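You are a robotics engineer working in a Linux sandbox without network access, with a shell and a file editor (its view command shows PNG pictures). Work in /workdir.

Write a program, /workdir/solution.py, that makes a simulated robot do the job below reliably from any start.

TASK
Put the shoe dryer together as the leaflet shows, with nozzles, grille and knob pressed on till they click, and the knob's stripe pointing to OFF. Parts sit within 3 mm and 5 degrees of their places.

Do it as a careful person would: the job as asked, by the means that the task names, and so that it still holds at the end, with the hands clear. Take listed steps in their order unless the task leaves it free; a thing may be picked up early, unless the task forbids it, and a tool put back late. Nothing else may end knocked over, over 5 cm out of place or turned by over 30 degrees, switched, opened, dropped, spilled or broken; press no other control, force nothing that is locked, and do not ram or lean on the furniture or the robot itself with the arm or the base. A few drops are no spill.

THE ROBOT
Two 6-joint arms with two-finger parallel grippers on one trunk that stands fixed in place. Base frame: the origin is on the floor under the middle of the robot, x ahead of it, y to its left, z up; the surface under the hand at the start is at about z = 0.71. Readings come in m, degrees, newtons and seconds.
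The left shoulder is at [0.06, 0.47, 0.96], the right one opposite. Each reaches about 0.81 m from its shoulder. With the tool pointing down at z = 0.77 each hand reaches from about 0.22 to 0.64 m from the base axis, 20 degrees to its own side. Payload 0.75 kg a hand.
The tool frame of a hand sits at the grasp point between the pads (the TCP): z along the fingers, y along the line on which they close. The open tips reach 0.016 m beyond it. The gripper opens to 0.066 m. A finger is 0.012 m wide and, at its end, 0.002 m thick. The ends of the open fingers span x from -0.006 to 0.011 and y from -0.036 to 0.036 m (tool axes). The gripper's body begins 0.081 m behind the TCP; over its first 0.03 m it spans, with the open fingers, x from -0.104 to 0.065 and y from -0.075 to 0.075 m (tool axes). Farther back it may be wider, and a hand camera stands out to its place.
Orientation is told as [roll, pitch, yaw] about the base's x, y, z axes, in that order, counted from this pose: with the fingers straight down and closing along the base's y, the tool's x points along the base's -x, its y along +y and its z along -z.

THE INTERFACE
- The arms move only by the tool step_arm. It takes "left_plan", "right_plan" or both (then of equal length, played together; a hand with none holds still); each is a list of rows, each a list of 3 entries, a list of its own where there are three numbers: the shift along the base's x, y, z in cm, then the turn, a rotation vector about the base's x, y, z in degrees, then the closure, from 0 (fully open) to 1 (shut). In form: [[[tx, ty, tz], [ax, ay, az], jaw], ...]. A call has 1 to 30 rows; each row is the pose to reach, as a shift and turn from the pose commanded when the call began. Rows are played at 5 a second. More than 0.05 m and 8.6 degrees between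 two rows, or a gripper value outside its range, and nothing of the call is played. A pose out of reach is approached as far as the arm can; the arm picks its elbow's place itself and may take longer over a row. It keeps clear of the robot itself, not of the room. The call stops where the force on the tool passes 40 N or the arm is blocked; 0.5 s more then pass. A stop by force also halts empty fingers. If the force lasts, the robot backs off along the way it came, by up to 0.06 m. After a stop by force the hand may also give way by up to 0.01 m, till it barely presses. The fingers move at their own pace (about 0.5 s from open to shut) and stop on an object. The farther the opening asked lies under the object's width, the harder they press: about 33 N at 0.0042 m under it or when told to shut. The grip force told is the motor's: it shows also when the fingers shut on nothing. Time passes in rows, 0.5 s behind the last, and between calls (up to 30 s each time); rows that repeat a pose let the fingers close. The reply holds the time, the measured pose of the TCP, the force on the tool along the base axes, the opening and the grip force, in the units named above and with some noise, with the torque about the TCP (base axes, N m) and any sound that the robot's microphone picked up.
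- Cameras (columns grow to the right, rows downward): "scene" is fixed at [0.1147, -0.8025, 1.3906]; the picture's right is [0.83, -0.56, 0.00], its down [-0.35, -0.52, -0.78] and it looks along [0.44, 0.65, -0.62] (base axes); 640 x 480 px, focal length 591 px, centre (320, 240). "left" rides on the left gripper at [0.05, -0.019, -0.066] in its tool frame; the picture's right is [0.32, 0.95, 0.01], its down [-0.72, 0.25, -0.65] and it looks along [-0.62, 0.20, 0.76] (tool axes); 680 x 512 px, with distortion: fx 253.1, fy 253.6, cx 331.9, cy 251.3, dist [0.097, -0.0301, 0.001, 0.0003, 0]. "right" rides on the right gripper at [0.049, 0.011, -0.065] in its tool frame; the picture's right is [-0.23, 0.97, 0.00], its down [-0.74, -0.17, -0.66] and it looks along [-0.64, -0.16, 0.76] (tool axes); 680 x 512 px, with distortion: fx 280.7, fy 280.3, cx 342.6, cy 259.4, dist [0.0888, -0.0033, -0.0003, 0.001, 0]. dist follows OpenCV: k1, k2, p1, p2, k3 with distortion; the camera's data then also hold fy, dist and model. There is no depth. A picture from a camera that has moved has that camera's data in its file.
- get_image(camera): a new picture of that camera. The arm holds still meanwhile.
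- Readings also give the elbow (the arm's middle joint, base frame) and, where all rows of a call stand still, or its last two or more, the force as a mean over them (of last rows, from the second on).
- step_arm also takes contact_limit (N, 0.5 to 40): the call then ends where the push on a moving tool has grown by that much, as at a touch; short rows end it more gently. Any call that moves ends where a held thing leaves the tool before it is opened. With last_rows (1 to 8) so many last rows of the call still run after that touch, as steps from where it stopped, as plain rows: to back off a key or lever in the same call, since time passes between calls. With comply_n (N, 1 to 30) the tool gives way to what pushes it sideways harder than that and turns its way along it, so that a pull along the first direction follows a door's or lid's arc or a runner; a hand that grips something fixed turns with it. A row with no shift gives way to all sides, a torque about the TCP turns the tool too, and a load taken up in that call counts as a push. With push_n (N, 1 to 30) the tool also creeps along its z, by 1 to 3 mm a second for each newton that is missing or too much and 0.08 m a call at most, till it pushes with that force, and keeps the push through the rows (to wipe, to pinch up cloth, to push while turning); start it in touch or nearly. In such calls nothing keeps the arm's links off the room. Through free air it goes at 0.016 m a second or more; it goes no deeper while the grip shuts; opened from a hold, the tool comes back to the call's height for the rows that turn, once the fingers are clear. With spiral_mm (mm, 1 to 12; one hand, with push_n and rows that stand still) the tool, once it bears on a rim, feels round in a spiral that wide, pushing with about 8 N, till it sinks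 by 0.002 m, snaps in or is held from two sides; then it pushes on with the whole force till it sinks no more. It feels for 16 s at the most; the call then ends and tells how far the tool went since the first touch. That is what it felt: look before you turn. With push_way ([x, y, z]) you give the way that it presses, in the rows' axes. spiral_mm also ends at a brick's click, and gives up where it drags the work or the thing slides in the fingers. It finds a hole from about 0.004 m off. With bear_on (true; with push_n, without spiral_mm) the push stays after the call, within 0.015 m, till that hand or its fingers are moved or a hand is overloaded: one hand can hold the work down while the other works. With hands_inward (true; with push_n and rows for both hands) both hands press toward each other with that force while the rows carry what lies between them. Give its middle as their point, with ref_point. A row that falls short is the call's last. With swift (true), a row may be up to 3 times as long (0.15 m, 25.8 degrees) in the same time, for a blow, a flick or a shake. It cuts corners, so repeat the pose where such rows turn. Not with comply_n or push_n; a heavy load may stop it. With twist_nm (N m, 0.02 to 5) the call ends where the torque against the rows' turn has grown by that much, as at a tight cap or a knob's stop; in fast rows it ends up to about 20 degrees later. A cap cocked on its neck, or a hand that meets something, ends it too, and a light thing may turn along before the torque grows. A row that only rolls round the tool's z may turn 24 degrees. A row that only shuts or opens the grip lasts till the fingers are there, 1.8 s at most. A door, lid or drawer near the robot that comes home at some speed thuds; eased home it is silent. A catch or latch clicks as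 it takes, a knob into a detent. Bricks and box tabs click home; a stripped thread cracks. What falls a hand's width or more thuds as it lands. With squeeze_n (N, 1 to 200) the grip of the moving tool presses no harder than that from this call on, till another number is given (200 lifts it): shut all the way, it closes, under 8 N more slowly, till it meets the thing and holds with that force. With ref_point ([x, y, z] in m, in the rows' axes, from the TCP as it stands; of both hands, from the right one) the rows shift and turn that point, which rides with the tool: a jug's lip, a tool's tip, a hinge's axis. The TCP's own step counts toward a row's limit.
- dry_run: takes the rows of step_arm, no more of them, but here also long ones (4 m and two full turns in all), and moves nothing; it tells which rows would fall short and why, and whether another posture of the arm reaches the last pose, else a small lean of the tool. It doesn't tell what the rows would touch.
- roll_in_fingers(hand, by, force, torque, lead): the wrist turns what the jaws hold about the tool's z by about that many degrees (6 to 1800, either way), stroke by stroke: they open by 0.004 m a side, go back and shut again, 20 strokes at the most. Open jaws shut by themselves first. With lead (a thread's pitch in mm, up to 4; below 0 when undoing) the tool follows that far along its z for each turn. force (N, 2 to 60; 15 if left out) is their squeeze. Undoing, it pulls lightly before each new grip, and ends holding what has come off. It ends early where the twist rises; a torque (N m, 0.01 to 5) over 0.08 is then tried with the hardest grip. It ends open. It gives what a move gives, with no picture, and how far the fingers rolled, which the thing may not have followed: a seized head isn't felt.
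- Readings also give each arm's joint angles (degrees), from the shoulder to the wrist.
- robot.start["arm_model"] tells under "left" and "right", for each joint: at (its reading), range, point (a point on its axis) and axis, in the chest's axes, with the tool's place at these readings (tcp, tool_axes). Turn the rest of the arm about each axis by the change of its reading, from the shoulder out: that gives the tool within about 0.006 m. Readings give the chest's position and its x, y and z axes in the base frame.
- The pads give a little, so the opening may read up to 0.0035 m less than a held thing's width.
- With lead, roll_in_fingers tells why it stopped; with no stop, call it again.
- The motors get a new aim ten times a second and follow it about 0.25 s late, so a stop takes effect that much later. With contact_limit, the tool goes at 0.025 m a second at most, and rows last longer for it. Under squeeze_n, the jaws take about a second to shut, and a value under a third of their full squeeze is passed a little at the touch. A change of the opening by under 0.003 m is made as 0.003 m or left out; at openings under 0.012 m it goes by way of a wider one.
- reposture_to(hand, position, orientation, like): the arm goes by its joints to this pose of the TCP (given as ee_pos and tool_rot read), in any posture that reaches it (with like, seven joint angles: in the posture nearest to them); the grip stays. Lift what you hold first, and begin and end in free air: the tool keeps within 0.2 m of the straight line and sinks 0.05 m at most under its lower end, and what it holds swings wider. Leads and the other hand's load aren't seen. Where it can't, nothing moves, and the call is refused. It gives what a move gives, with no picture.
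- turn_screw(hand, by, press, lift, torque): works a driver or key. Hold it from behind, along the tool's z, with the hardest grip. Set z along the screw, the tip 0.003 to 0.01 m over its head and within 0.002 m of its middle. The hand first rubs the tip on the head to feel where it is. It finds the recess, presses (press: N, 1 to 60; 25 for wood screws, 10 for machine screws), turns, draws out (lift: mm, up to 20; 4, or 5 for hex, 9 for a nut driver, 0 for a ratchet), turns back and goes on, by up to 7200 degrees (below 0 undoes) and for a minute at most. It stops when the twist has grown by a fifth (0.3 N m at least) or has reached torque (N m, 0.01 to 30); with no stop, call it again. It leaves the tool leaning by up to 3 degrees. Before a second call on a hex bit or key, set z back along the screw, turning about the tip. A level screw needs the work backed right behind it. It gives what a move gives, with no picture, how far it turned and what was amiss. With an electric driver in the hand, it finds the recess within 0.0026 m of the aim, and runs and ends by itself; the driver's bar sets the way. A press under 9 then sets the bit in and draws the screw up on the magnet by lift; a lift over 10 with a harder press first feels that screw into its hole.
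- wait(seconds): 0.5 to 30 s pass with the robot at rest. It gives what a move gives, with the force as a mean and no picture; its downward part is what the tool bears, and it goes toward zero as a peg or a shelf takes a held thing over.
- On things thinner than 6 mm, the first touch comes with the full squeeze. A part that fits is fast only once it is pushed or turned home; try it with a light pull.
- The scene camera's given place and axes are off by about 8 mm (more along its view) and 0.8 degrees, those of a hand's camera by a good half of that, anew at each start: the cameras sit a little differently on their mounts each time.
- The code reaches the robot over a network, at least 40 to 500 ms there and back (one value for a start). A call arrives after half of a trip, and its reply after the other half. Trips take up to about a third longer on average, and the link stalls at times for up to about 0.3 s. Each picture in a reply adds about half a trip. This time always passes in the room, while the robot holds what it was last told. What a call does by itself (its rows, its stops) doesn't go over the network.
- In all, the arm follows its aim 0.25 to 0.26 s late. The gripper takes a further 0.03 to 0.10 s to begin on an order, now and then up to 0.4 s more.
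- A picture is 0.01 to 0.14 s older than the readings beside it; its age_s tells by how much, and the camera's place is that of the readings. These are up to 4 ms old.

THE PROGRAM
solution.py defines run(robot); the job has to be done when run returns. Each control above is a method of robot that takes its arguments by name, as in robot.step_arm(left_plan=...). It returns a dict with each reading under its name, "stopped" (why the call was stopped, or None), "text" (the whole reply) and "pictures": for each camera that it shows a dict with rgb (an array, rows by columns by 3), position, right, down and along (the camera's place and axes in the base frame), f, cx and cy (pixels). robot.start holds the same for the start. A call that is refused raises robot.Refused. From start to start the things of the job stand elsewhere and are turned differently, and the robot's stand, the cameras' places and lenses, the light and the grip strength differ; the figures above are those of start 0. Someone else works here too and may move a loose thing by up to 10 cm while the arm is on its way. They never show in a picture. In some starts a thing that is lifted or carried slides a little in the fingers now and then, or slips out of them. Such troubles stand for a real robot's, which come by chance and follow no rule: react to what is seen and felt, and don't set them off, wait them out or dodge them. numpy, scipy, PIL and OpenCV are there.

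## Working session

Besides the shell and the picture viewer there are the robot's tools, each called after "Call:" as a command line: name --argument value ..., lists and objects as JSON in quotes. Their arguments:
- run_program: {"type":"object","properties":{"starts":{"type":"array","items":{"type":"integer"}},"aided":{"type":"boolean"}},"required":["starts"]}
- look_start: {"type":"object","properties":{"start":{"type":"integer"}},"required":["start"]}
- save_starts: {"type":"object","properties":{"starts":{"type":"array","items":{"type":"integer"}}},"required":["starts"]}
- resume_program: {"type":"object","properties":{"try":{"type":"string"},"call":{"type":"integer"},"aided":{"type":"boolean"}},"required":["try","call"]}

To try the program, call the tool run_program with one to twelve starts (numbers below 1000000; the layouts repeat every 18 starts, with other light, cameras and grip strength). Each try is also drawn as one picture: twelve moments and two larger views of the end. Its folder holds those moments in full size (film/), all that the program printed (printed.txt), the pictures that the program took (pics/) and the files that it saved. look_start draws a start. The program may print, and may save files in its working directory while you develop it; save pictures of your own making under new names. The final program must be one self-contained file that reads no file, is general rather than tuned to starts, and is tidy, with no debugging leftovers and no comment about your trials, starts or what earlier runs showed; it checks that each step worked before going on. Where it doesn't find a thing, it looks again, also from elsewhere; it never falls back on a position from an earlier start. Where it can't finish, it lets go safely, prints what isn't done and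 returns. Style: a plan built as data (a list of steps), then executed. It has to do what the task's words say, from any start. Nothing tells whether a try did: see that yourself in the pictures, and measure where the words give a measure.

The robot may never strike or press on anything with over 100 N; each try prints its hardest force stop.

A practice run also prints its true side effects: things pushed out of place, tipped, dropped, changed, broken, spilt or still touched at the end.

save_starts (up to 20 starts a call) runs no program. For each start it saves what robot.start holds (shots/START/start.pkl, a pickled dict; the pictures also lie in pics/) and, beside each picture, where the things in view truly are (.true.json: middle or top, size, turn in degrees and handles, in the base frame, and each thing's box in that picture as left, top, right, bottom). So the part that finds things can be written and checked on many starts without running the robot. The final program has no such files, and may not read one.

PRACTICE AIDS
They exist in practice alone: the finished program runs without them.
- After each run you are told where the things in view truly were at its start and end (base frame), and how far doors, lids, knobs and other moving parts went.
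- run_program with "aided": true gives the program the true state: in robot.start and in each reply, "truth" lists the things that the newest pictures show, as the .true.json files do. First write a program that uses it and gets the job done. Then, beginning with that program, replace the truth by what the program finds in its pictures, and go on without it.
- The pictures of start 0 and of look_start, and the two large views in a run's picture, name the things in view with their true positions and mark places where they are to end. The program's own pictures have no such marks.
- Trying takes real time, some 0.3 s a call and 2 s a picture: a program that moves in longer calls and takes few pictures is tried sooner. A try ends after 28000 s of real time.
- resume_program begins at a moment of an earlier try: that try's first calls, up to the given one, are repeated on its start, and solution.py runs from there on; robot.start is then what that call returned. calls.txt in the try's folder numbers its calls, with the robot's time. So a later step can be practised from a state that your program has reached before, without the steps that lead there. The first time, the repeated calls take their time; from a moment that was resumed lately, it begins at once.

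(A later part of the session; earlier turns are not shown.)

Call:
run_program --starts '[140,141,142,143,144,145,146,147,148,149,150,151]'

```text
start 140: the program ran to its end; ended at 1428 s after 636 calls; force stops 0; side effects: none; picture: runs/025_start140/film.png
truly, at the start (base frame, m): shoe dryer middle [0.485, -0.021, 0.752], turned -90.0 degrees; drip cup middle [0.403, 0.287, 0.728], turned 91.0 degrees; air pipe middle [0.571, 0.294, 0.777], turned -21.0 degrees; drip cup middle [0.486, 0.204, 0.728], turned -90.0 degrees; air pipe middle [0.566, 0.225, 0.777], turned -35.0 degrees; drip cup middle [0.483, -0.286, 0.728], turned -44.0 degrees; air pipe middle [0.6, -0.262, 0.777], turned 155.0 degrees; drip cup middle [0.354, -0.244, 0.728], turned -144.0 degrees; air pipe middle [0.561, -0.361, 0.777], turned 21.0 degrees; air filter middle [0.314, 0.29, 0.728], turned 61.0 degrees; scent cartridge middle [0.519, -0.381, 0.738], turned -173.0 degrees; air nozzle middle [0.402, 0.429, 0.729], turned 31.0 degrees; air nozzle middle [0.409, 0.204, 0.742], turned -90.0 degrees; air nozzle middle [0.429, -0.204, 0.737], turned 43.0 degrees; air nozzle middle [0.375, -0.297, 0.737], turned -57.0 degrees; filter grille middle [0.34, 0.204, 0.73], turned -90.0 degrees
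truly, at the end (base frame, m): shoe dryer middle [0.485, -0.021, 0.752], turned -90.0 degrees; drip cup middle [0.524, 0.008, 0.775], turned 136.0 degrees; air pipe middle [0.523, 0.069, 0.824], turned -41.0 degrees; drip cup middle [0.523, 0.069, 0.775], turned -163.0 degrees; air pipe middle [0.523, 0.009, 0.824], turned -81.0 degrees; drip cup middle [0.524, -0.05, 0.775], turned -75.0 degrees; air pipe middle [0.523, -0.05, 0.824], turned -171.0 degrees; drip cup middle [0.523, -0.11, 0.775], turned 111.0 degrees; air pipe middle [0.524, -0.11, 0.824], turned 51.0 degrees; air filter middle [0.446, 0.052, 0.776], turned 175.0 degrees; scent cartridge middle [0.446, -0.021, 0.786], turned -89.0 degrees; air nozzle middle [0.523, -0.05, 0.892], turned 158.0 degrees; air nozzle middle [0.523, 0.069, 0.892], turned -32.0 degrees; air nozzle middle [0.524, -0.11, 0.892], turned -96.0 degrees; air nozzle middle [0.523, 0.009, 0.892], turned -165.0 degrees; filter grille middle [0.446, 0.051, 0.778], turned -172.0 degrees
The shoe dryer is assembled.

start 141: the program ran to its end; ended at 1638 s after 795 calls; force stops 0; side effects: none; picture: runs/025_start141/film.png
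truly, at the start (base frame, m): shoe dryer middle [0.54, -0.13, 0.76], turned -92.0 degrees; drip cup middle [0.477, 0.223, 0.736], turned -164.0 degrees; air pipe middle [0.574, 0.197, 0.785], turned 156.0 degrees; drip cup middle [0.498, 0.1, 0.736], turned -89.0 degrees; air pipe middle [0.563, 0.104, 0.785], turned -71.0 degrees; drip cup middle [0.354, -0.284, 0.732], turned 45.0 degrees; air pipe middle [0.582, -0.32, 0.785], turned -112.0 degrees; drip cup middle [0.323, -0.372, 0.733], turned 50.0 degrees; air pipe middle [0.602, -0.466, 0.785], turned -60.0 degrees; air filter middle [0.308, 0.167, 0.733], turned 26.0 degrees; scent cartridge middle [0.391, -0.426, 0.746], turned 49.0 degrees; air nozzle middle [0.424, 0.339, 0.737], turned 159.0 degrees; air nozzle middle [0.424, 0.099, 0.75], turned -89.0 degrees; air nozzle middle [0.505, -0.376, 0.745], turned -102.0 degrees; air nozzle middle [0.444, -0.47, 0.745], turned 12.0 degrees; filter grille middle [0.356, 0.099, 0.738], turned -89.0 degrees
truly, at the end (base frame, m): shoe dryer middle [0.54, -0.13, 0.76], turned -92.0 degrees; drip cup middle [0.576, -0.222, 0.784], turned 180.0 degrees; air pipe middle [0.578, -0.162, 0.833], turned 103.0 degrees; drip cup middle [0.578, -0.162, 0.784], turned -103.0 degrees; air pipe middle [0.582, -0.041, 0.833], turned -147.0 degrees; drip cup middle [0.58, -0.102, 0.784], turned -9.0 degrees; air pipe middle [0.576, -0.222, 0.833], turned -102.0 degrees; drip cup middle [0.582, -0.042, 0.784], turned -83.0 degrees; air pipe middle [0.58, -0.101, 0.833], turned 7.0 degrees; air filter middle [0.503, -0.057, 0.784], turned 121.0 degrees; scent cartridge middle [0.5, -0.13, 0.794], turned 89.0 degrees; air nozzle middle [0.582, -0.041, 0.901], turned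 109.0 degrees; air nozzle middle [0.58, -0.101, 0.902], turned -95.0 degrees; air nozzle middle [0.576, -0.222, 0.901], turned 156.0 degrees; air nozzle middle [0.578, -0.162, 0.901], turned 169.0 degrees; filter grille middle [0.503, -0.056, 0.786], turned -64.0 degrees
Setback: the knob is no longer where it was
The shoe dryer is assembled.

start 142: the program ran to its end; ended at 2034 s after 821 calls; force stops 0; side effects: none; picture: runs/025_start142/film.png
truly, at the start (base frame, m): shoe dryer middle [0.504, -0.163, 0.753], turned -84.0 degrees; drip cup middle [0.453, 0.259, 0.725], turned 12.0 degrees; air pipe middle [0.562, 0.169, 0.777], turned 116.0 degrees; drip cup middle [0.482, 0.058, 0.729], turned -84.0 degrees; air pipe middle [0.579, 0.072, 0.777], turned -167.0 degrees; drip cup middle [0.377, -0.493, 0.729], turned -35.0 degrees; air pipe middle [0.613, -0.367, 0.777], turned -145.0 degrees; drip cup middle [0.528, -0.546, 0.729], turned 136.0 degrees; air pipe middle [0.628, -0.526, 0.777], turned 63.0 degrees; air filter middle [0.325, 0.231, 0.727], turned -21.0 degrees; scent cartridge middle [0.378, -0.379, 0.739], turned 82.0 degrees; air nozzle middle [0.366, 0.119, 0.738], turned -13.0 degrees; air nozzle middle [0.406, 0.05, 0.743], turned -84.0 degrees; air nozzle middle [0.528, -0.388, 0.738], turned 99.0 degrees; air nozzle middle [0.449, -0.312, 0.731], turned 146.0 degrees; filter grille middle [0.336, 0.043, 0.731], turned -84.0 degrees
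truly, at the end (base frame, m): shoe dryer middle [0.504, -0.164, 0.753], turned -83.0 degrees; drip cup middle [0.532, -0.072, 0.776], turned -134.0 degrees; air pipe middle [0.532, -0.071, 0.825], turned 179.0 degrees; drip cup middle [0.539, -0.13, 0.776], turned -96.0 degrees; air pipe middle [0.553, -0.247, 0.825], turned 135.0 degrees; drip cup middle [0.553, -0.247, 0.776], turned 102.0 degrees; air pipe middle [0.546, -0.188, 0.825], turned -121.0 degrees; drip cup middle [0.546, -0.188, 0.776], turned -145.0 degrees; air pipe middle [0.538, -0.13, 0.825], turned 98.0 degrees; air filter middle [0.459, -0.097, 0.777], turned 173.0 degrees; scent cartridge middle [0.466, -0.168, 0.787], turned 97.0 degrees; air nozzle middle [0.532, -0.071, 0.892], turned 160.0 degrees; air nozzle middle [0.538, -0.13, 0.892], turned -63.0 degrees; air nozzle middle [0.546, -0.188, 0.892], turned 165.0 degrees; air nozzle middle [0.553, -0.247, 0.892], turned 179.0 degrees; filter grille middle [0.458, -0.097, 0.779], turned -101.0 degrees
Setback: the filter is no longer where it was
The shoe dryer is assembled.

start 143: the program ran to its end; ended at 1748 s after 714 calls; force stops 0; side effects: none; picture: runs/025_start143/film.png
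truly, at the start (base frame, m): shoe dryer middle [0.466, -0.021, 0.752], turned -83.0 degrees; drip cup middle [0.268, 0.383, 0.723], turned 5.0 degrees; air pipe middle [0.512, 0.306, 0.776], turned 141.0 degrees; drip cup middle [0.44, 0.203, 0.727], turned -83.0 degrees; air pipe middle [0.513, 0.211, 0.776], turned 162.0 degrees; drip cup middle [0.515, -0.267, 0.727], turned 106.0 degrees; air pipe middle [0.628, -0.255, 0.776], turned -80.0 degrees; drip cup middle [0.488, -0.358, 0.727], turned 65.0 degrees; air pipe middle [0.581, -0.379, 0.776], turned 47.0 degrees; air filter middle [0.44, 0.35, 0.728], turned 46.0 degrees; scent cartridge middle [0.384, -0.192, 0.738], turned -157.0 degrees; air nozzle middle [0.336, 0.36, 0.737], turned -149.0 degrees; air nozzle middle [0.366, 0.194, 0.741], turned -83.0 degrees; air nozzle middle [0.351, -0.353, 0.737], turned -37.0 degrees; air nozzle middle [0.504, -0.195, 0.737], turned -133.0 degrees; filter grille middle [0.298, 0.186, 0.729], turned -83.0 degrees
truly, at the end (base frame, m): shoe dryer middle [0.524, -0.024, 0.752], turned -83.0 degrees; drip cup middle [0.559, 0.01, 0.775], turned 156.0 degrees; air pipe middle [0.559, 0.01, 0.824], turned 179.0 degrees; drip cup middle [0.553, 0.069, 0.775], turned -153.0 degrees; air pipe middle [0.552, 0.07, 0.824], turned 124.0 degrees; drip cup middle [0.573, -0.108, 0.775], turned 78.0 degrees; air pipe middle [0.567, -0.049, 0.824], turned -45.0 degrees; drip cup middle [0.567, -0.049, 0.775], turned -127.0 degrees; air pipe middle [0.574, -0.108, 0.824], turned 100.0 degrees; air filter middle [0.478, 0.043, 0.776], turned 91.0 degrees; scent cartridge middle [0.487, -0.029, 0.786], turned -82.0 degrees; air nozzle middle [0.559, 0.01, 0.892], turned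 137.0 degrees; air nozzle middle [0.552, 0.07, 0.892], turned -3.0 degrees; air nozzle middle [0.567, -0.049, 0.892], turned 180.0 degrees; air nozzle middle [0.574, -0.108, 0.892], turned -91.0 degrees; filter grille middle [0.477, 0.043, 0.778], turned -151.0 degrees
Setback: the cartridge can't be set down as it is held
The shoe dryer is assembled.

start 144: the program ran to its end; ended at 1442 s after 656 calls; force stops 0; side effects: none; picture: runs/025_start144/film.png
truly, at the start (base frame, m): shoe dryer middle [0.504, -0.095, 0.751], turned -97.0 degrees; drip cup middle [0.449, 0.268, 0.726], turned -179.0 degrees; air pipe middle [0.61, 0.242, 0.775], turned 161.0 degrees; drip cup middle [0.53, 0.129, 0.726], turned -97.0 degrees; air pipe middle [0.608, 0.137, 0.775], turned -27.0 degrees; drip cup middle [0.386, -0.298, 0.726], turned 83.0 degrees; air pipe middle [0.529, -0.303, 0.775], turned 141.0 degrees; drip cup middle [0.421, -0.433, 0.726], turned -29.0 degrees; air filter middle [0.5, 0.382, 0.719], turned 154.0 degrees; scent cartridge middle [0.325, -0.299, 0.737], turned -166.0 degrees; air nozzle middle [0.366, 0.3, 0.728], turned 84.0 degrees; air nozzle middle [0.462, 0.137, 0.74], turned -97.0 degrees; air nozzle middle [0.37, -0.401, 0.736], turned -171.0 degrees; air nozzle middle [0.303, -0.389, 0.736], turned 25.0 degrees; filter grille middle [0.4, 0.145, 0.729], turned -97.0 degrees; timer knob middle [0.356, -0.199, 0.719], turned 7.0 degrees
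truly, at the end (base frame, m): shoe dryer middle [0.504, -0.095, 0.751], turned -97.0 degrees; drip cup middle [0.553, -0.012, 0.773], turned 98.0 degrees; air pipe middle [0.545, -0.07, 0.822], turned 86.0 degrees; drip cup middle [0.539, -0.129, 0.773], turned -156.0 degrees; air pipe middle [0.552, -0.012, 0.822], turned -13.0 degrees; drip cup middle [0.531, -0.188, 0.773], turned 97.0 degrees; air pipe middle [0.539, -0.129, 0.822], turned 157.0 degrees; drip cup middle [0.546, -0.07, 0.773], turned 81.0 degrees; air pipe middle [0.531, -0.187, 0.822], turned -55.0 degrees; air filter middle [0.475, -0.02, 0.774], turned 49.0 degrees; scent cartridge middle [0.466, -0.091, 0.784], turned 83.0 degrees; air nozzle middle [0.545, -0.07, 0.888], turned 159.0 degrees; air nozzle middle [0.552, -0.012, 0.888], turned -37.0 degrees; air nozzle middle [0.531, -0.187, 0.889], turned -75.0 degrees; air nozzle middle [0.539, -0.129, 0.888], turned -179.0 degrees; filter grille middle [0.475, -0.02, 0.776], turned -168.0 degrees
The shoe dryer is assembled.

start 145: the program ran to its end; ended at 1411 s after 659 calls; force stops 0; side effects: none; picture: runs/025_start145/film.png
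truly, at the start (base frame, m): shoe dryer middle [0.47, 0.004, 0.746], turned -88.0 degrees; drip cup middle [0.46, 0.356, 0.722], turned -60.0 degrees; air pipe middle [0.534, 0.363, 0.77], turned -117.0 degrees; drip cup middle [0.462, 0.23, 0.722], turned -88.0 degrees; air pipe middle [0.526, 0.208, 0.77], turned 97.0 degrees; drip cup middle [0.491, -0.17, 0.722], turned -173.0 degrees; air pipe middle [0.543, -0.219, 0.77], turned 87.0 degrees; drip cup middle [0.448, -0.243, 0.722], turned 22.0 degrees; air pipe middle [0.58, -0.294, 0.77], turned -121.0 degrees; air filter middle [0.455, 0.415, 0.719], turned 34.0 degrees; scent cartridge middle [0.364, -0.29, 0.732], turned 120.0 degrees; air nozzle middle [0.327, 0.453, 0.723], turned -44.0 degrees; air nozzle middle [0.392, 0.228, 0.736], turned -88.0 degrees; air nozzle middle [0.342, -0.128, 0.723], turned -9.0 degrees; air nozzle middle [0.366, -0.353, 0.731], turned -146.0 degrees; filter grille middle [0.328, 0.225, 0.724], turned -88.0 degrees
truly, at the end (base frame, m): shoe dryer middle [0.469, 0.003, 0.746], turned -88.0 degrees; drip cup middle [0.504, 0.092, 0.769], turned -149.0 degrees; air pipe middle [0.503, 0.092, 0.817], turned -134.0 degrees; drip cup middle [0.506, 0.033, 0.769], turned -165.0 degrees; air pipe middle [0.506, 0.033, 0.817], turned 55.0 degrees; drip cup middle [0.51, -0.084, 0.769], turned -22.0 degrees; air pipe middle [0.509, -0.025, 0.817], turned 76.0 degrees; drip cup middle [0.508, -0.025, 0.769], turned 109.0 degrees; air pipe middle [0.511, -0.083, 0.817], turned -96.0 degrees; air filter middle [0.429, 0.072, 0.769], turned -45.0 degrees; scent cartridge middle [0.431, 0.001, 0.78], turned -88.0 degrees; air nozzle middle [0.503, 0.092, 0.883], turned 75.0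 degrees; air nozzle middle [0.511, -0.083, 0.883], turned -59.0 degrees; air nozzle middle [0.509, -0.025, 0.883], turned 180.0 degrees; air nozzle middle [0.506, 0.033, 0.883], turned -159.0 degrees; filter grille middle [0.429, 0.072, 0.771], turned -98.0 degrees
The shoe dryer is assembled.

start 146: the program ran to its end; ended at 1580 s after 735 calls; force stops 0; side effects: none; picture: runs/025_start146/film.png
truly, at the start (base frame, m): shoe dryer middle [0.515, -0.08, 0.753], turned -86.0 degrees; drip cup middle [0.468, 0.257, 0.729], turned -69.0 degrees; air pipe middle [0.567, 0.286, 0.776], turned 53.0 degrees; drip cup middle [0.499, 0.147, 0.729], turned -86.0 degrees; air pipe middle [0.582, 0.164, 0.776], turned 134.0 degrees; drip cup middle [0.463, -0.325, 0.729], turned -115.0 degrees; air pipe middle [0.608, -0.299, 0.776], turned -117.0 degrees; drip cup middle [0.337, -0.214, 0.721], turned -80.0 degrees; air pipe middle [0.638, -0.38, 0.776], turned 148.0 degrees; air filter middle [0.4, 0.218, 0.729], turned -166.0 degrees; scent cartridge middle [0.356, -0.37, 0.735], turned -164.0 degrees; air nozzle middle [0.405, 0.294, 0.738], turned -171.0 degrees; air nozzle middle [0.428, 0.142, 0.743], turned -86.0 degrees; air nozzle middle [0.479, -0.225, 0.73], turned -7.0 degrees; air nozzle middle [0.454, -0.419, 0.738], turned 0.0 degrees; filter grille middle [0.362, 0.137, 0.731], turned -86.0 degrees
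truly, at the end (base frame, m): shoe dryer middle [0.515, -0.08, 0.753], turned -86.0 degrees; drip cup middle [0.55, -0.048, 0.775], turned -42.0 degrees; air pipe middle [0.55, -0.049, 0.823], turned -67.0 degrees; drip cup middle [0.547, 0.009, 0.775], turned -163.0 degrees; air pipe middle [0.546, 0.009, 0.823], turned 158.0 degrees; drip cup middle [0.554, -0.107, 0.775], turned -138.0 degrees; air pipe middle [0.554, -0.107, 0.823], turned -96.0 degrees; drip cup middle [0.558, -0.165, 0.775], turned -169.0 degrees; air pipe middle [0.558, -0.164, 0.823], turned 166.0 degrees; air filter middle [0.473, -0.013, 0.776], turned 50.0 degrees; scent cartridge middle [0.477, -0.083, 0.785], turned 93.0 degrees; air nozzle middle [0.55, -0.049, 0.888], turned 125.0 degrees; air nozzle middle [0.546, 0.008, 0.888], turned -4.0 degrees; air nozzle middle [0.558, -0.164, 0.888], turned -92.0 degrees; air nozzle middle [0.554, -0.107, 0.888], turned -167.0 degrees; filter grille middle [0.473, -0.013, 0.778], turned -141.0 degrees
The shoe dryer is assembled.

start 147: the program ran to its end; ended at 1419 s after 649 calls; force stops 0; side effects: none; picture: runs/025_start147/film.png
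truly, at the start (base frame, m): shoe dryer middle [0.478, -0.035, 0.745], turned -89.0 degrees; drip cup middle [0.426, 0.271, 0.719], turned 23.0 degrees; air pipe middle [0.573, 0.303, 0.769], turned 153.0 degrees; drip cup middle [0.475, 0.188, 0.719], turned -89.0 degrees; air pipe middle [0.554, 0.2, 0.769], turned -129.0 degrees; drip cup middle [0.298, -0.208, 0.716], turned -164.0 degrees; air pipe middle [0.581, -0.265, 0.769], turned 89.0 degrees; drip cup middle [0.507, -0.345, 0.719], turned 64.0 degrees; air pipe middle [0.58, -0.376, 0.769], turned 164.0 degrees; air filter middle [0.332, 0.263, 0.719], turned -153.0 degrees; scent cartridge middle [0.277, -0.348, 0.71], turned 135.0 degrees; air nozzle middle [0.304, 0.334, 0.729], turned -153.0 degrees; air nozzle middle [0.401, 0.187, 0.734], turned -89.0 degrees; air nozzle middle [0.331, -0.293, 0.729], turned -5.0 degrees; air nozzle middle [0.408, -0.348, 0.729], turned -8.0 degrees; filter grille middle [0.334, 0.186, 0.721], turned -89.0 degrees
truly, at the end (base frame, m): shoe dryer middle [0.477, -0.035, 0.745], turned -89.0 degrees; drip cup middle [0.516, -0.005, 0.768], turned 64.0 degrees; air pipe middle [0.514, 0.057, 0.819], turned 111.0 degrees; drip cup middle [0.515, 0.057, 0.768], turned -153.0 degrees; air pipe middle [0.515, -0.004, 0.819], turned 175.0 degrees; drip cup middle [0.518, -0.065, 0.768], turned 80.0 degrees; air pipe middle [0.519, -0.126, 0.819], turned 104.0 degrees; drip cup middle [0.519, -0.125, 0.768], turned 93.0 degrees; air pipe middle [0.517, -0.065, 0.819], turned -160.0 degrees; air filter middle [0.436, 0.038, 0.769], turned 90.0 degrees; scent cartridge middle [0.437, -0.036, 0.78], turned 91.0 degrees; air nozzle middle [0.514, 0.057, 0.887],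 turned 92.0 degrees; air nozzle middle [0.517, -0.065, 0.887], turned 7.0 degrees; air nozzle middle [0.515, -0.004, 0.887], turned 178.0 degrees; air nozzle middle [0.519, -0.126, 0.887], turned -89.0 degrees; filter grille middle [0.436, 0.038, 0.771], turned -161.0 degrees
The shoe dryer is assembled.

start 148: the program ran to its end; ended at 1718 s after 771 calls; force stops 0; side effects: none; picture: runs/025_start148/film.png
truly, at the start (base frame, m): shoe dryer middle [0.557, -0.095, 0.75], turned -84.0 degrees; drip cup middle [0.432, 0.282, 0.725], turned 179.0 degrees; air pipe middle [0.599, 0.276, 0.775], turned -97.0 degrees; drip cup middle [0.531, 0.126, 0.725], turned -84.0 degrees; air pipe middle [0.627, 0.14, 0.775], turned -151.0 degrees; drip cup middle [0.604, -0.328, 0.725], turned 8.0 degrees; air pipe middle [0.662, -0.321, 0.775], turned 32.0 degrees; drip cup middle [0.435, -0.265, 0.725], turned -121.0 degrees; air pipe middle [0.652, -0.435, 0.775], turned 86.0 degrees; air filter middle [0.419, 0.193, 0.725], turned -130.0 degrees; scent cartridge middle [0.443, -0.35, 0.735], turned 51.0 degrees; air nozzle middle [0.317, 0.315, 0.726], turned -171.0 degrees; air nozzle middle [0.562, 0.335, 0.726], turned 87.0 degrees; air nozzle middle [0.597, -0.424, 0.734], turned -50.0 degrees; air nozzle middle [0.529, -0.434, 0.739], turned 8.0 degrees; filter grille middle [0.396, 0.11, 0.727], turned -84.0 degrees
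truly, at the end (base frame, m): shoe dryer middle [0.556, -0.096, 0.75], turned -83.0 degrees; drip cup middle [0.592, -0.06, 0.773], turned -178.0 degrees; air pipe middle [0.606, -0.182, 0.824], turned -171.0 degrees; drip cup middle [0.585, -0.001, 0.773], turned -165.0 degrees; air pipe middle [0.584, 0.0, 0.824], turned -133.0 degrees; drip cup middle [0.599, -0.121, 0.773], turned 110.0 degrees; air pipe middle [0.599, -0.121, 0.824], turned 37.0 degrees; drip cup middle [0.605, -0.182, 0.773], turned -41.0 degrees; air pipe middle [0.591, -0.06, 0.824], turned 85.0 degrees; air filter middle [0.508, -0.027, 0.774], turned 93.0 degrees; scent cartridge middle [0.516, -0.1, 0.784], turned -83.0 degrees; air nozzle middle [0.584, 0.0, 0.893], turned 177.0 degrees; air nozzle middle [0.599, -0.122, 0.893], turned -152.0 degrees; air nozzle middle [0.591, -0.06, 0.893], turned 163.0 degrees; air nozzle middle [0.606, -0.182, 0.893], turned -25.0 degrees; filter grille middle [0.508, -0.027, 0.776], turned 171.0 degrees
Setback: the drip cup is no longer where it was
The shoe dryer is assembled.

start 149: the program ran to its end; ended at 2083 s after 836 calls; force stops 0; side effects: none; picture: runs/025_start149/film.png
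truly, at the start (base frame, m): shoe dryer middle [0.497, -0.068, 0.757], turned -94.0 degrees; drip cup middle [0.396, 0.254, 0.733], turned -172.0 degrees; air pipe middle [0.618, 0.237, 0.782], turned -86.0 degrees; drip cup middle [0.514, 0.158, 0.733], turned -94.0 degrees; air pipe middle [0.591, 0.166, 0.782], turned 117.0 degrees; drip cup middle [0.287, -0.349, 0.733], turned 173.0 degrees; air pipe middle [0.545, -0.301, 0.782], turned -10.0 degrees; drip cup middle [0.416, -0.393, 0.733], turned 66.0 degrees; air pipe middle [0.532, -0.375, 0.782], turned -163.0 degrees; air filter middle [0.329, 0.327, 0.729], turned -167.0 degrees; scent cartridge middle [0.295, -0.219, 0.743], turned -101.0 degrees; air nozzle middle [0.431, 0.414, 0.734], turned -157.0 degrees; air nozzle middle [0.438, 0.164, 0.747], turned -94.0 degrees; air nozzle middle [0.443, -0.242, 0.742], turned -168.0 degrees; air nozzle middle [0.358, -0.354, 0.747], turned -96.0 degrees; filter grille middle [0.368, 0.169, 0.735], turned -94.0 degrees
truly, at the end (base frame, m): shoe dryer middle [0.525, -0.06, 0.757], turned -91.0 degrees; drip cup middle [0.565, 0.028, 0.78], turned -100.0 degrees; air pipe middle [0.565, 0.029, 0.829], turned -132.0 degrees; drip cup middle [0.563, -0.091, 0.78], turned -13.0 degrees; air pipe middle [0.564, -0.031, 0.829], turned 54.0 degrees; drip cup middle [0.561, -0.151, 0.78], turned 48.0 degrees; air pipe middle [0.562, -0.091, 0.829], turned -29.0 degrees; drip cup middle [0.565, -0.032, 0.78], turned 45.0 degrees; air pipe middle [0.561, -0.15, 0.829], turned -151.0 degrees; air filter middle [0.488, 0.013, 0.781], turned -56.0 degrees; air nozzle middle [0.564, -0.031, 0.897], turned 143.0 degrees; air nozzle middle [0.565, 0.029, 0.897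], turned 174.0 degrees; air nozzle middle [0.563, -0.091, 0.897], turned -133.0 degrees; air nozzle middle [0.561, -0.151, 0.897], turned -175.0 degrees; filter grille middle [0.488, 0.013, 0.783], turned -154.0 degrees; timer knob middle [0.48, -0.132, 0.782], turned -92.0 degrees
Setback: the pictures of the base don't agree
The shoe dryer is assembled.

start 150: the program ran to its end; ended at 1649 s after 768 calls; force stops 0; side effects: none; picture: runs/025_start150/film.png
truly, at the start (base frame, m): shoe dryer middle [0.459, -0.177, 0.75], turned -96.0 degrees; drip cup middle [0.478, 0.211, 0.724], turned -82.0 degrees; air pipe middle [0.555, 0.14, 0.774], turned 73.0 degrees; drip cup middle [0.48, 0.048, 0.724], turned -96.0 degrees; air pipe middle [0.558, 0.022, 0.774], turned -149.0 degrees; drip cup middle [0.271, -0.287, 0.716], turned -19.0 degrees; air pipe middle [0.508, -0.394, 0.774], turned -174.0 degrees; drip cup middle [0.46, -0.493, 0.724], turned -62.0 degrees; air pipe middle [0.525, -0.504, 0.774], turned 90.0 degrees; air filter middle [0.309, 0.197, 0.72], turned -56.0 degrees; scent cartridge middle [0.238, -0.413, 0.722], turned 7.0 degrees; air nozzle middle [0.344, 0.314, 0.726], turned -165.0 degrees; air nozzle middle [0.411, 0.055, 0.739], turned -96.0 degrees; air nozzle middle [0.392, -0.456, 0.734], turned -176.0 degrees; air nozzle middle [0.306, -0.459, 0.734], turned 157.0 degrees; filter grille middle [0.347, 0.061, 0.726], turned -96.0 degrees
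truly, at the end (base frame, m): shoe dryer middle [0.459, -0.177, 0.75], turned -96.0 degrees; drip cup middle [0.502, -0.15, 0.773], turned -84.0 degrees; air pipe middle [0.507, -0.089, 0.824], turned 105.0 degrees; drip cup middle [0.508, -0.089, 0.773], turned 122.0 degrees; air pipe middle [0.502, -0.151, 0.824], turned -115.0 degrees; drip cup middle [0.496, -0.212, 0.773], turned 7.0 degrees; air pipe middle [0.495, -0.212, 0.824], turned -146.0 degrees; drip cup middle [0.489, -0.273, 0.773], turned -141.0 degrees; air pipe middle [0.489, -0.273, 0.824], turned 121.0 degrees; air filter middle [0.427, -0.1, 0.774], turned 22.0 degrees; scent cartridge middle [0.42, -0.174, 0.784], turned 84.0 degrees; air nozzle middle [0.508, -0.089, 0.894], turned 116.0 degrees; air nozzle middle [0.502, -0.151, 0.894], turned -125.0 degrees; air nozzle middle [0.489, -0.273, 0.894], turned -76.0 degrees; air nozzle middle [0.495, -0.212, 0.894], turned -103.0 degrees; filter grille middle [0.427, -0.099, 0.776], turned -70.0 degrees
The shoe dryer is assembled.

start 151: the program ran to its end; ended at 1445 s after 649 calls; force stops 0; side effects: none; picture: runs/025_start151/film.png
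truly, at the start (base frame, m): shoe dryer middle [0.474, -0.06, 0.745], turned -87.0 degrees; drip cup middle [0.287, 0.388, 0.713], turned -64.0 degrees; air pipe middle [0.523, 0.272, 0.768], turned 29.0 degrees; drip cup middle [0.461, 0.166, 0.72], turned -87.0 degrees; air pipe middle [0.548, 0.18, 0.768], turned -166.0 degrees; drip cup middle [0.446, -0.231, 0.72], turned -173.0 degrees; air pipe middle [0.582, -0.269, 0.768], turned 44.0 degrees; drip cup middle [0.509, -0.376, 0.72], turned -80.0 degrees; air pipe middle [0.561, -0.41, 0.768], turned -33.0 degrees; air filter middle [0.407, 0.396, 0.713], turned -76.0 degrees; scent cartridge middle [0.44, -0.349, 0.731], turned 177.0 degrees; air nozzle middle [0.315, 0.235, 0.73], turned 74.0 degrees; air nozzle middle [0.392, 0.163, 0.734], turned -87.0 degrees; air nozzle middle [0.359, -0.267, 0.73], turned -86.0 degrees; air nozzle middle [0.301, -0.277, 0.722], turned 180.0 degrees; filter grille middle [0.329, 0.159, 0.723], turned -87.0 degrees
truly, at the end (base frame, m): shoe dryer middle [0.474, -0.06, 0.745], turned -87.0 degrees; drip cup middle [0.507, 0.03, 0.767], turned 123.0 degrees; air pipe middle [0.507, 0.029, 0.815], turned -24.0 degrees; drip cup middle [0.513, -0.086, 0.767], turned -5.0 degrees; air pipe middle [0.51, -0.029, 0.815], turned 135.0 degrees; drip cup middle [0.516, -0.145, 0.767], turned 149.0 degrees; air pipe middle [0.513, -0.087, 0.815], turned 59.0 degrees; drip cup middle [0.511, -0.028, 0.767], turned 26.0 degrees; air pipe middle [0.516, -0.144, 0.815], turned -6.0 degrees; air filter middle [0.434, 0.009, 0.768], turned 170.0 degrees; scent cartridge middle [0.437, -0.062, 0.777], turned -87.0 degrees; air nozzle middle [0.51, -0.029, 0.881], turned 114.0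 degrees; air nozzle middle [0.507, 0.029, 0.881], turned -32.0 degrees; air nozzle middle [0.516, -0.144, 0.881], turned -119.0 degrees; air nozzle middle [0.513, -0.087, 0.881], turned -99.0 degrees; filter grille middle [0.433, 0.009, 0.77], turned -155.0 degrees
The shoe dryer is assembled.
```

```bash
cd /workdir && md5sum solution.py dev/solution_final_025.py && ls runs | grep 025 && ls runs/025_start140 runs/025_start140/pics | tail -60
```

```text
63b812a2e43922ea38fbb5595ba39be0  solution.py
63b812a2e43922ea38fbb5595ba39be0  dev/solution_final_025.py
025_start140
025_start141
025_start142
025_start143
025_start144
025_start145
025_start146
025_start147
025_start148
025_start149
025_start150
025_start151
577_left.json
577_left.png
580_left.json
580_left.png
583_left.json
583_left.png
585_left.json
585_left.png
604_left.json
604_left.png
607_left.json
607_left.png
610_right.json
610_right.png
612_right.json
612_right.png
614_right.json
614_right.png
616_right.json
616_right.png
619_right.json
619_right.png
623_right.json
623_right.png
626_right.json
626_right.png
628_right.json
628_right.png
641_right.json
641_right.png
644_right.json
644_right.png
649_left.json
649_left.png
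651_left.json
651_left.png
653_left.json
653_left.png
655_left.json
655_left.png
657_left.json
657_left.png
660_left.json
660_left.png
662_left.json
662_left.png
664_left.json
664_left.png
676_left.json
676_left.png
679_left.json
679_left.png
683_right.json
683_right.png
686_right.json
686_right.png
688_right.json
688_right.png
690_right.json
690_right.png
```

```bash
cd /workdir; cat dev/t_knob.py
```

```text
from lib import *
ims=[]
for run in sorted(glob.glob(f'/workdir/runs/{sys.argv[1]}_*')):
    r=Run(os.path.basename(run));K=[k for k in r.K if k[1]=='room'][-1][2]
    snaps=sum('snap' in str(x[2].get('heard','')) for x in r.R if isinstance(x[2],dict))
    V=[r.view(i) for i in r.pics[-4:]];room=Room(r.base)
    for st in make_plan():
        for s in st.seats: p=Body(s.kind,np.eye(4),r.base.scale);s.fill(p,room.base);room.parts.append(p)
    d=fit(room.dryer(),V,[3,3,0,0,0,1,0])
    if d.match<.45: d=find_dryer(room.dryer(),V,room.table,[12,12,0,0,0,6,0])
    room.move_dryer(d.pose);knob=room.seated(KNOB)[0]
    W=[r.view(i) for i in r.pics[-40:]];W=[v for v in nearest(W,knob.centre,30,.035) if v.width>.06] or V
    v=min(W,key=lambda v:length(v.eye-knob.centre)/unit(v.eye-knob.centre)[2]**2)
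    a,b=np.mgrid[.04:-.04:300j,.04:-.04:300j]
    top=cv2.remap(v.rgb,v.project(to_world(knob.pose,np.stack([a,b,0*a+knob.half[2]],-1))).astype('f4'),None,cv2.INTER_CUBIC)
    deck=cv2.remap(v.rgb,v.project(to_world(knob.pose,np.stack([a,b,0*a-knob.half[2]],-1))).astype('f4'),None,cv2.INTER_CUBIC)
    im=np.where((np.hypot(a,b)<knob.half[0])[...,None],top,deck)[...,::-1].copy()
    im[150,::6]=im[::6,150]=(0,0,255);cv2.putText(im,run.split('start')[1],(5,20),0,.6,(255,0,0),2);ims.append(im)
    print(os.path.basename(run),'snaps',snaps,[l.split('knob')[1][:22] for l in open(run+'/log.txt') if 'RESULT knob' in l][-1],[l.split()[1] for l in open(run+'/log.txt') if l.split()[1] in('DRAW','TURN','STUCK','ASIDE','REFUSED')],sum('slack 1.2' in l or 'slack 4.4' in l for l in open(run+'/log.txt')))
ims+=[ims[0]*0]*(-len(ims)%6)
cv2.imwrite('/tmp/a.png',np.vstack([np.hstack(ims[k:k+6]) for k in range(0,len(ims),6)]))
```

```bash
cd /workdir && ls runs/025_start140 runs/025_start140/film; cat runs/025_start140/pics/690_right.json; echo; cat runs/025_start140/printed.txt; tail -20 runs/025_start140/calls.txt; grep -c . runs/025_start140/calls.txt; grep -i -c snap runs/025_start*/calls.txt
```

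```text
runs/025_start140:
calls.txt
film
film.png
pics
printed.txt
solution.py

runs/025_start140/film:
00_0s.png
01_38s.png
02_73s.png
03_139s.png
04_227s.png
05_320s.png
06_497s.png
07_688s.png
08_914s.png
09_1074s.png
10_1259s.png
11_1428s.png
{"position": [0.2649, -0.1573, 0.8716], "right": [-0.6401, 0.4586, -0.6165], "down": [-0.3431, 0.5473, 0.7633], "along": [0.6875, 0.7001, -0.1929], "f": 298.6, "cx": 339.4, "cy": 254.9, "fy": 299.2, "dist": [0.0626, -0.0322, -0.0004, -0.0001, 0], "model": "radial", "age_s": 0.043}
The shoe dryer is assembled.
617 1370.1 s step_arm
618 1372.6 s step_arm
619 1378.3 s step_arm
620 1378.5 s get_image
621 1385.3 s step_arm
622 1389.2 s step_arm
623 1389.5 s get_image
624 1394.9 s step_arm
625 1401.6 s step_arm
626 1401.8 s get_image
627 1408.7 s step_arm
628 1409.6 s step_arm
629 1409.8 s get_image
630 1412.8 s step_arm
631 1412.9 s get_image
632 1418.3 s step_arm
633 1418.5 s get_image
634 1421.2 s step_arm
635 1423.3 s step_arm
636 1427.8 s step_arm
636
runs/025_start140/calls.txt:0
runs/025_start141/calls.txt:0
runs/025_start142/calls.txt:0
runs/025_start143/calls.txt:0
runs/025_start144/calls.txt:0
runs/025_start145/calls.txt:0
runs/025_start146/calls.txt:0
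runs/025_start147/calls.txt:0
runs/025_start148/calls.txt:0
runs/025_start149/calls.txt:0
runs/025_start150/calls.txt:0
runs/025_start151/calls.txt:0
```

```bash
cd /workdir && cat dev/mont.py; for s in 140 141 142 143 144 145 146 147 148 149 150 151; do echo $s $(ls runs/025_start$s/pics/*.png | tail -6 | xargs -n1 basename); done
```

```text
import sys,cv2,numpy as np
def mont(ims,cols,out,scale=1.0,labels=None):
    ims=[cv2.imread(i) if isinstance(i,str) else i for i in ims]
    ims=[cv2.resize(i,None,fx=scale,fy=scale,interpolation=cv2.INTER_AREA if scale<1 else cv2.INTER_CUBIC) for i in ims]
    h=max(i.shape[0] for i in ims);w=max(i.shape[1] for i in ims)
    rows=(len(ims)+cols-1)//cols
    M=np.zeros((rows*h,cols*w,3),np.uint8)
    for k,i in enumerate(ims):
        r,c=divmod(k,cols);M[r*h:r*h+i.shape[0],c*w:c*w+i.shape[1]]=i
        if labels: cv2.putText(M,str(labels[k]),(c*w+4,r*h+16),0,0.5,(0,255,255),1)
    cv2.imwrite(out,M)
if __name__=='__main__':
    mont(sys.argv[4:],int(sys.argv[2]),sys.argv[1],float(sys.argv[3]),[a.split('/')[-1] for a in sys.argv[4:]])
140 676_left.png 679_left.png 683_right.png 686_right.png 688_right.png 690_right.png
141 840_right.png 843_right.png 845_right.png 847_right.png 849_right.png 851_right.png
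142 867_right.png 870_right.png 872_right.png 874_right.png 876_right.png 878_right.png
143 757_left.png 760_left.png 763_right.png 765_right.png 767_right.png 770_right.png
144 694_left.png 697_left.png 701_right.png 703_right.png 705_right.png 708_right.png
145 697_right.png 699_right.png 703_left.png 706_left.png 708_left.png 710_left.png
146 775_left.png 779_left.png 782_right.png 784_right.png 787_right.png 789_right.png
147 689_right.png 692_right.png 695_right.png 697_right.png 700_right.png 703_right.png
148 812_right.png 815_right.png 818_right.png 820_right.png 822_right.png 825_right.png
149 881_right.png 883_right.png 886_right.png 889_right.png 892_right.png 895_right.png
150 811_right.png 814_right.png 816_right.png 819_right.png 822_right.png 824_right.png
151 689_left.png 693_left.png 696_right.png 698_right.png 700_right.png 703_right.png
```

```bash
cd /workdir && python dev/mont.py /tmp/a.png 4 0.55 $(ls runs/025_start140/pics/*.png | tail -16); sed -n '/^def check_knob/,/^def /p;/^def run/,$p' solution.py | head -120; grep -n "^def \|^class " src/j_run.py
```

```text
def run(robot):
    fitter, plan = Fitter(robot), make_plan()
    undone = plan
    while undone and not undone[0].is_hopeless():
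        step = undone[0]
        worked = attempt(robot, step.action, fitter, *step.free_seats())
        step.tries, step.setbacks = step.tries + 1, 0 if worked else step.setbacks + 1
        if not worked and not any(attempt(robot, fitter.recover) for _ in range(4)):
            break
        undone = [step for step in plan if not step.is_done()]
    if not any(attempt(robot, fitter.withdraw) for _ in range(3)):
        print("The hands could not be taken clear.")
    print("Not done: " + "; ".join(step.name for step in undone) if undone else "The shoe dryer is assembled.")
4:class Step:
22:def make_plan():
40:def attempt(robot, action, *arguments):
51:def run(robot):
```

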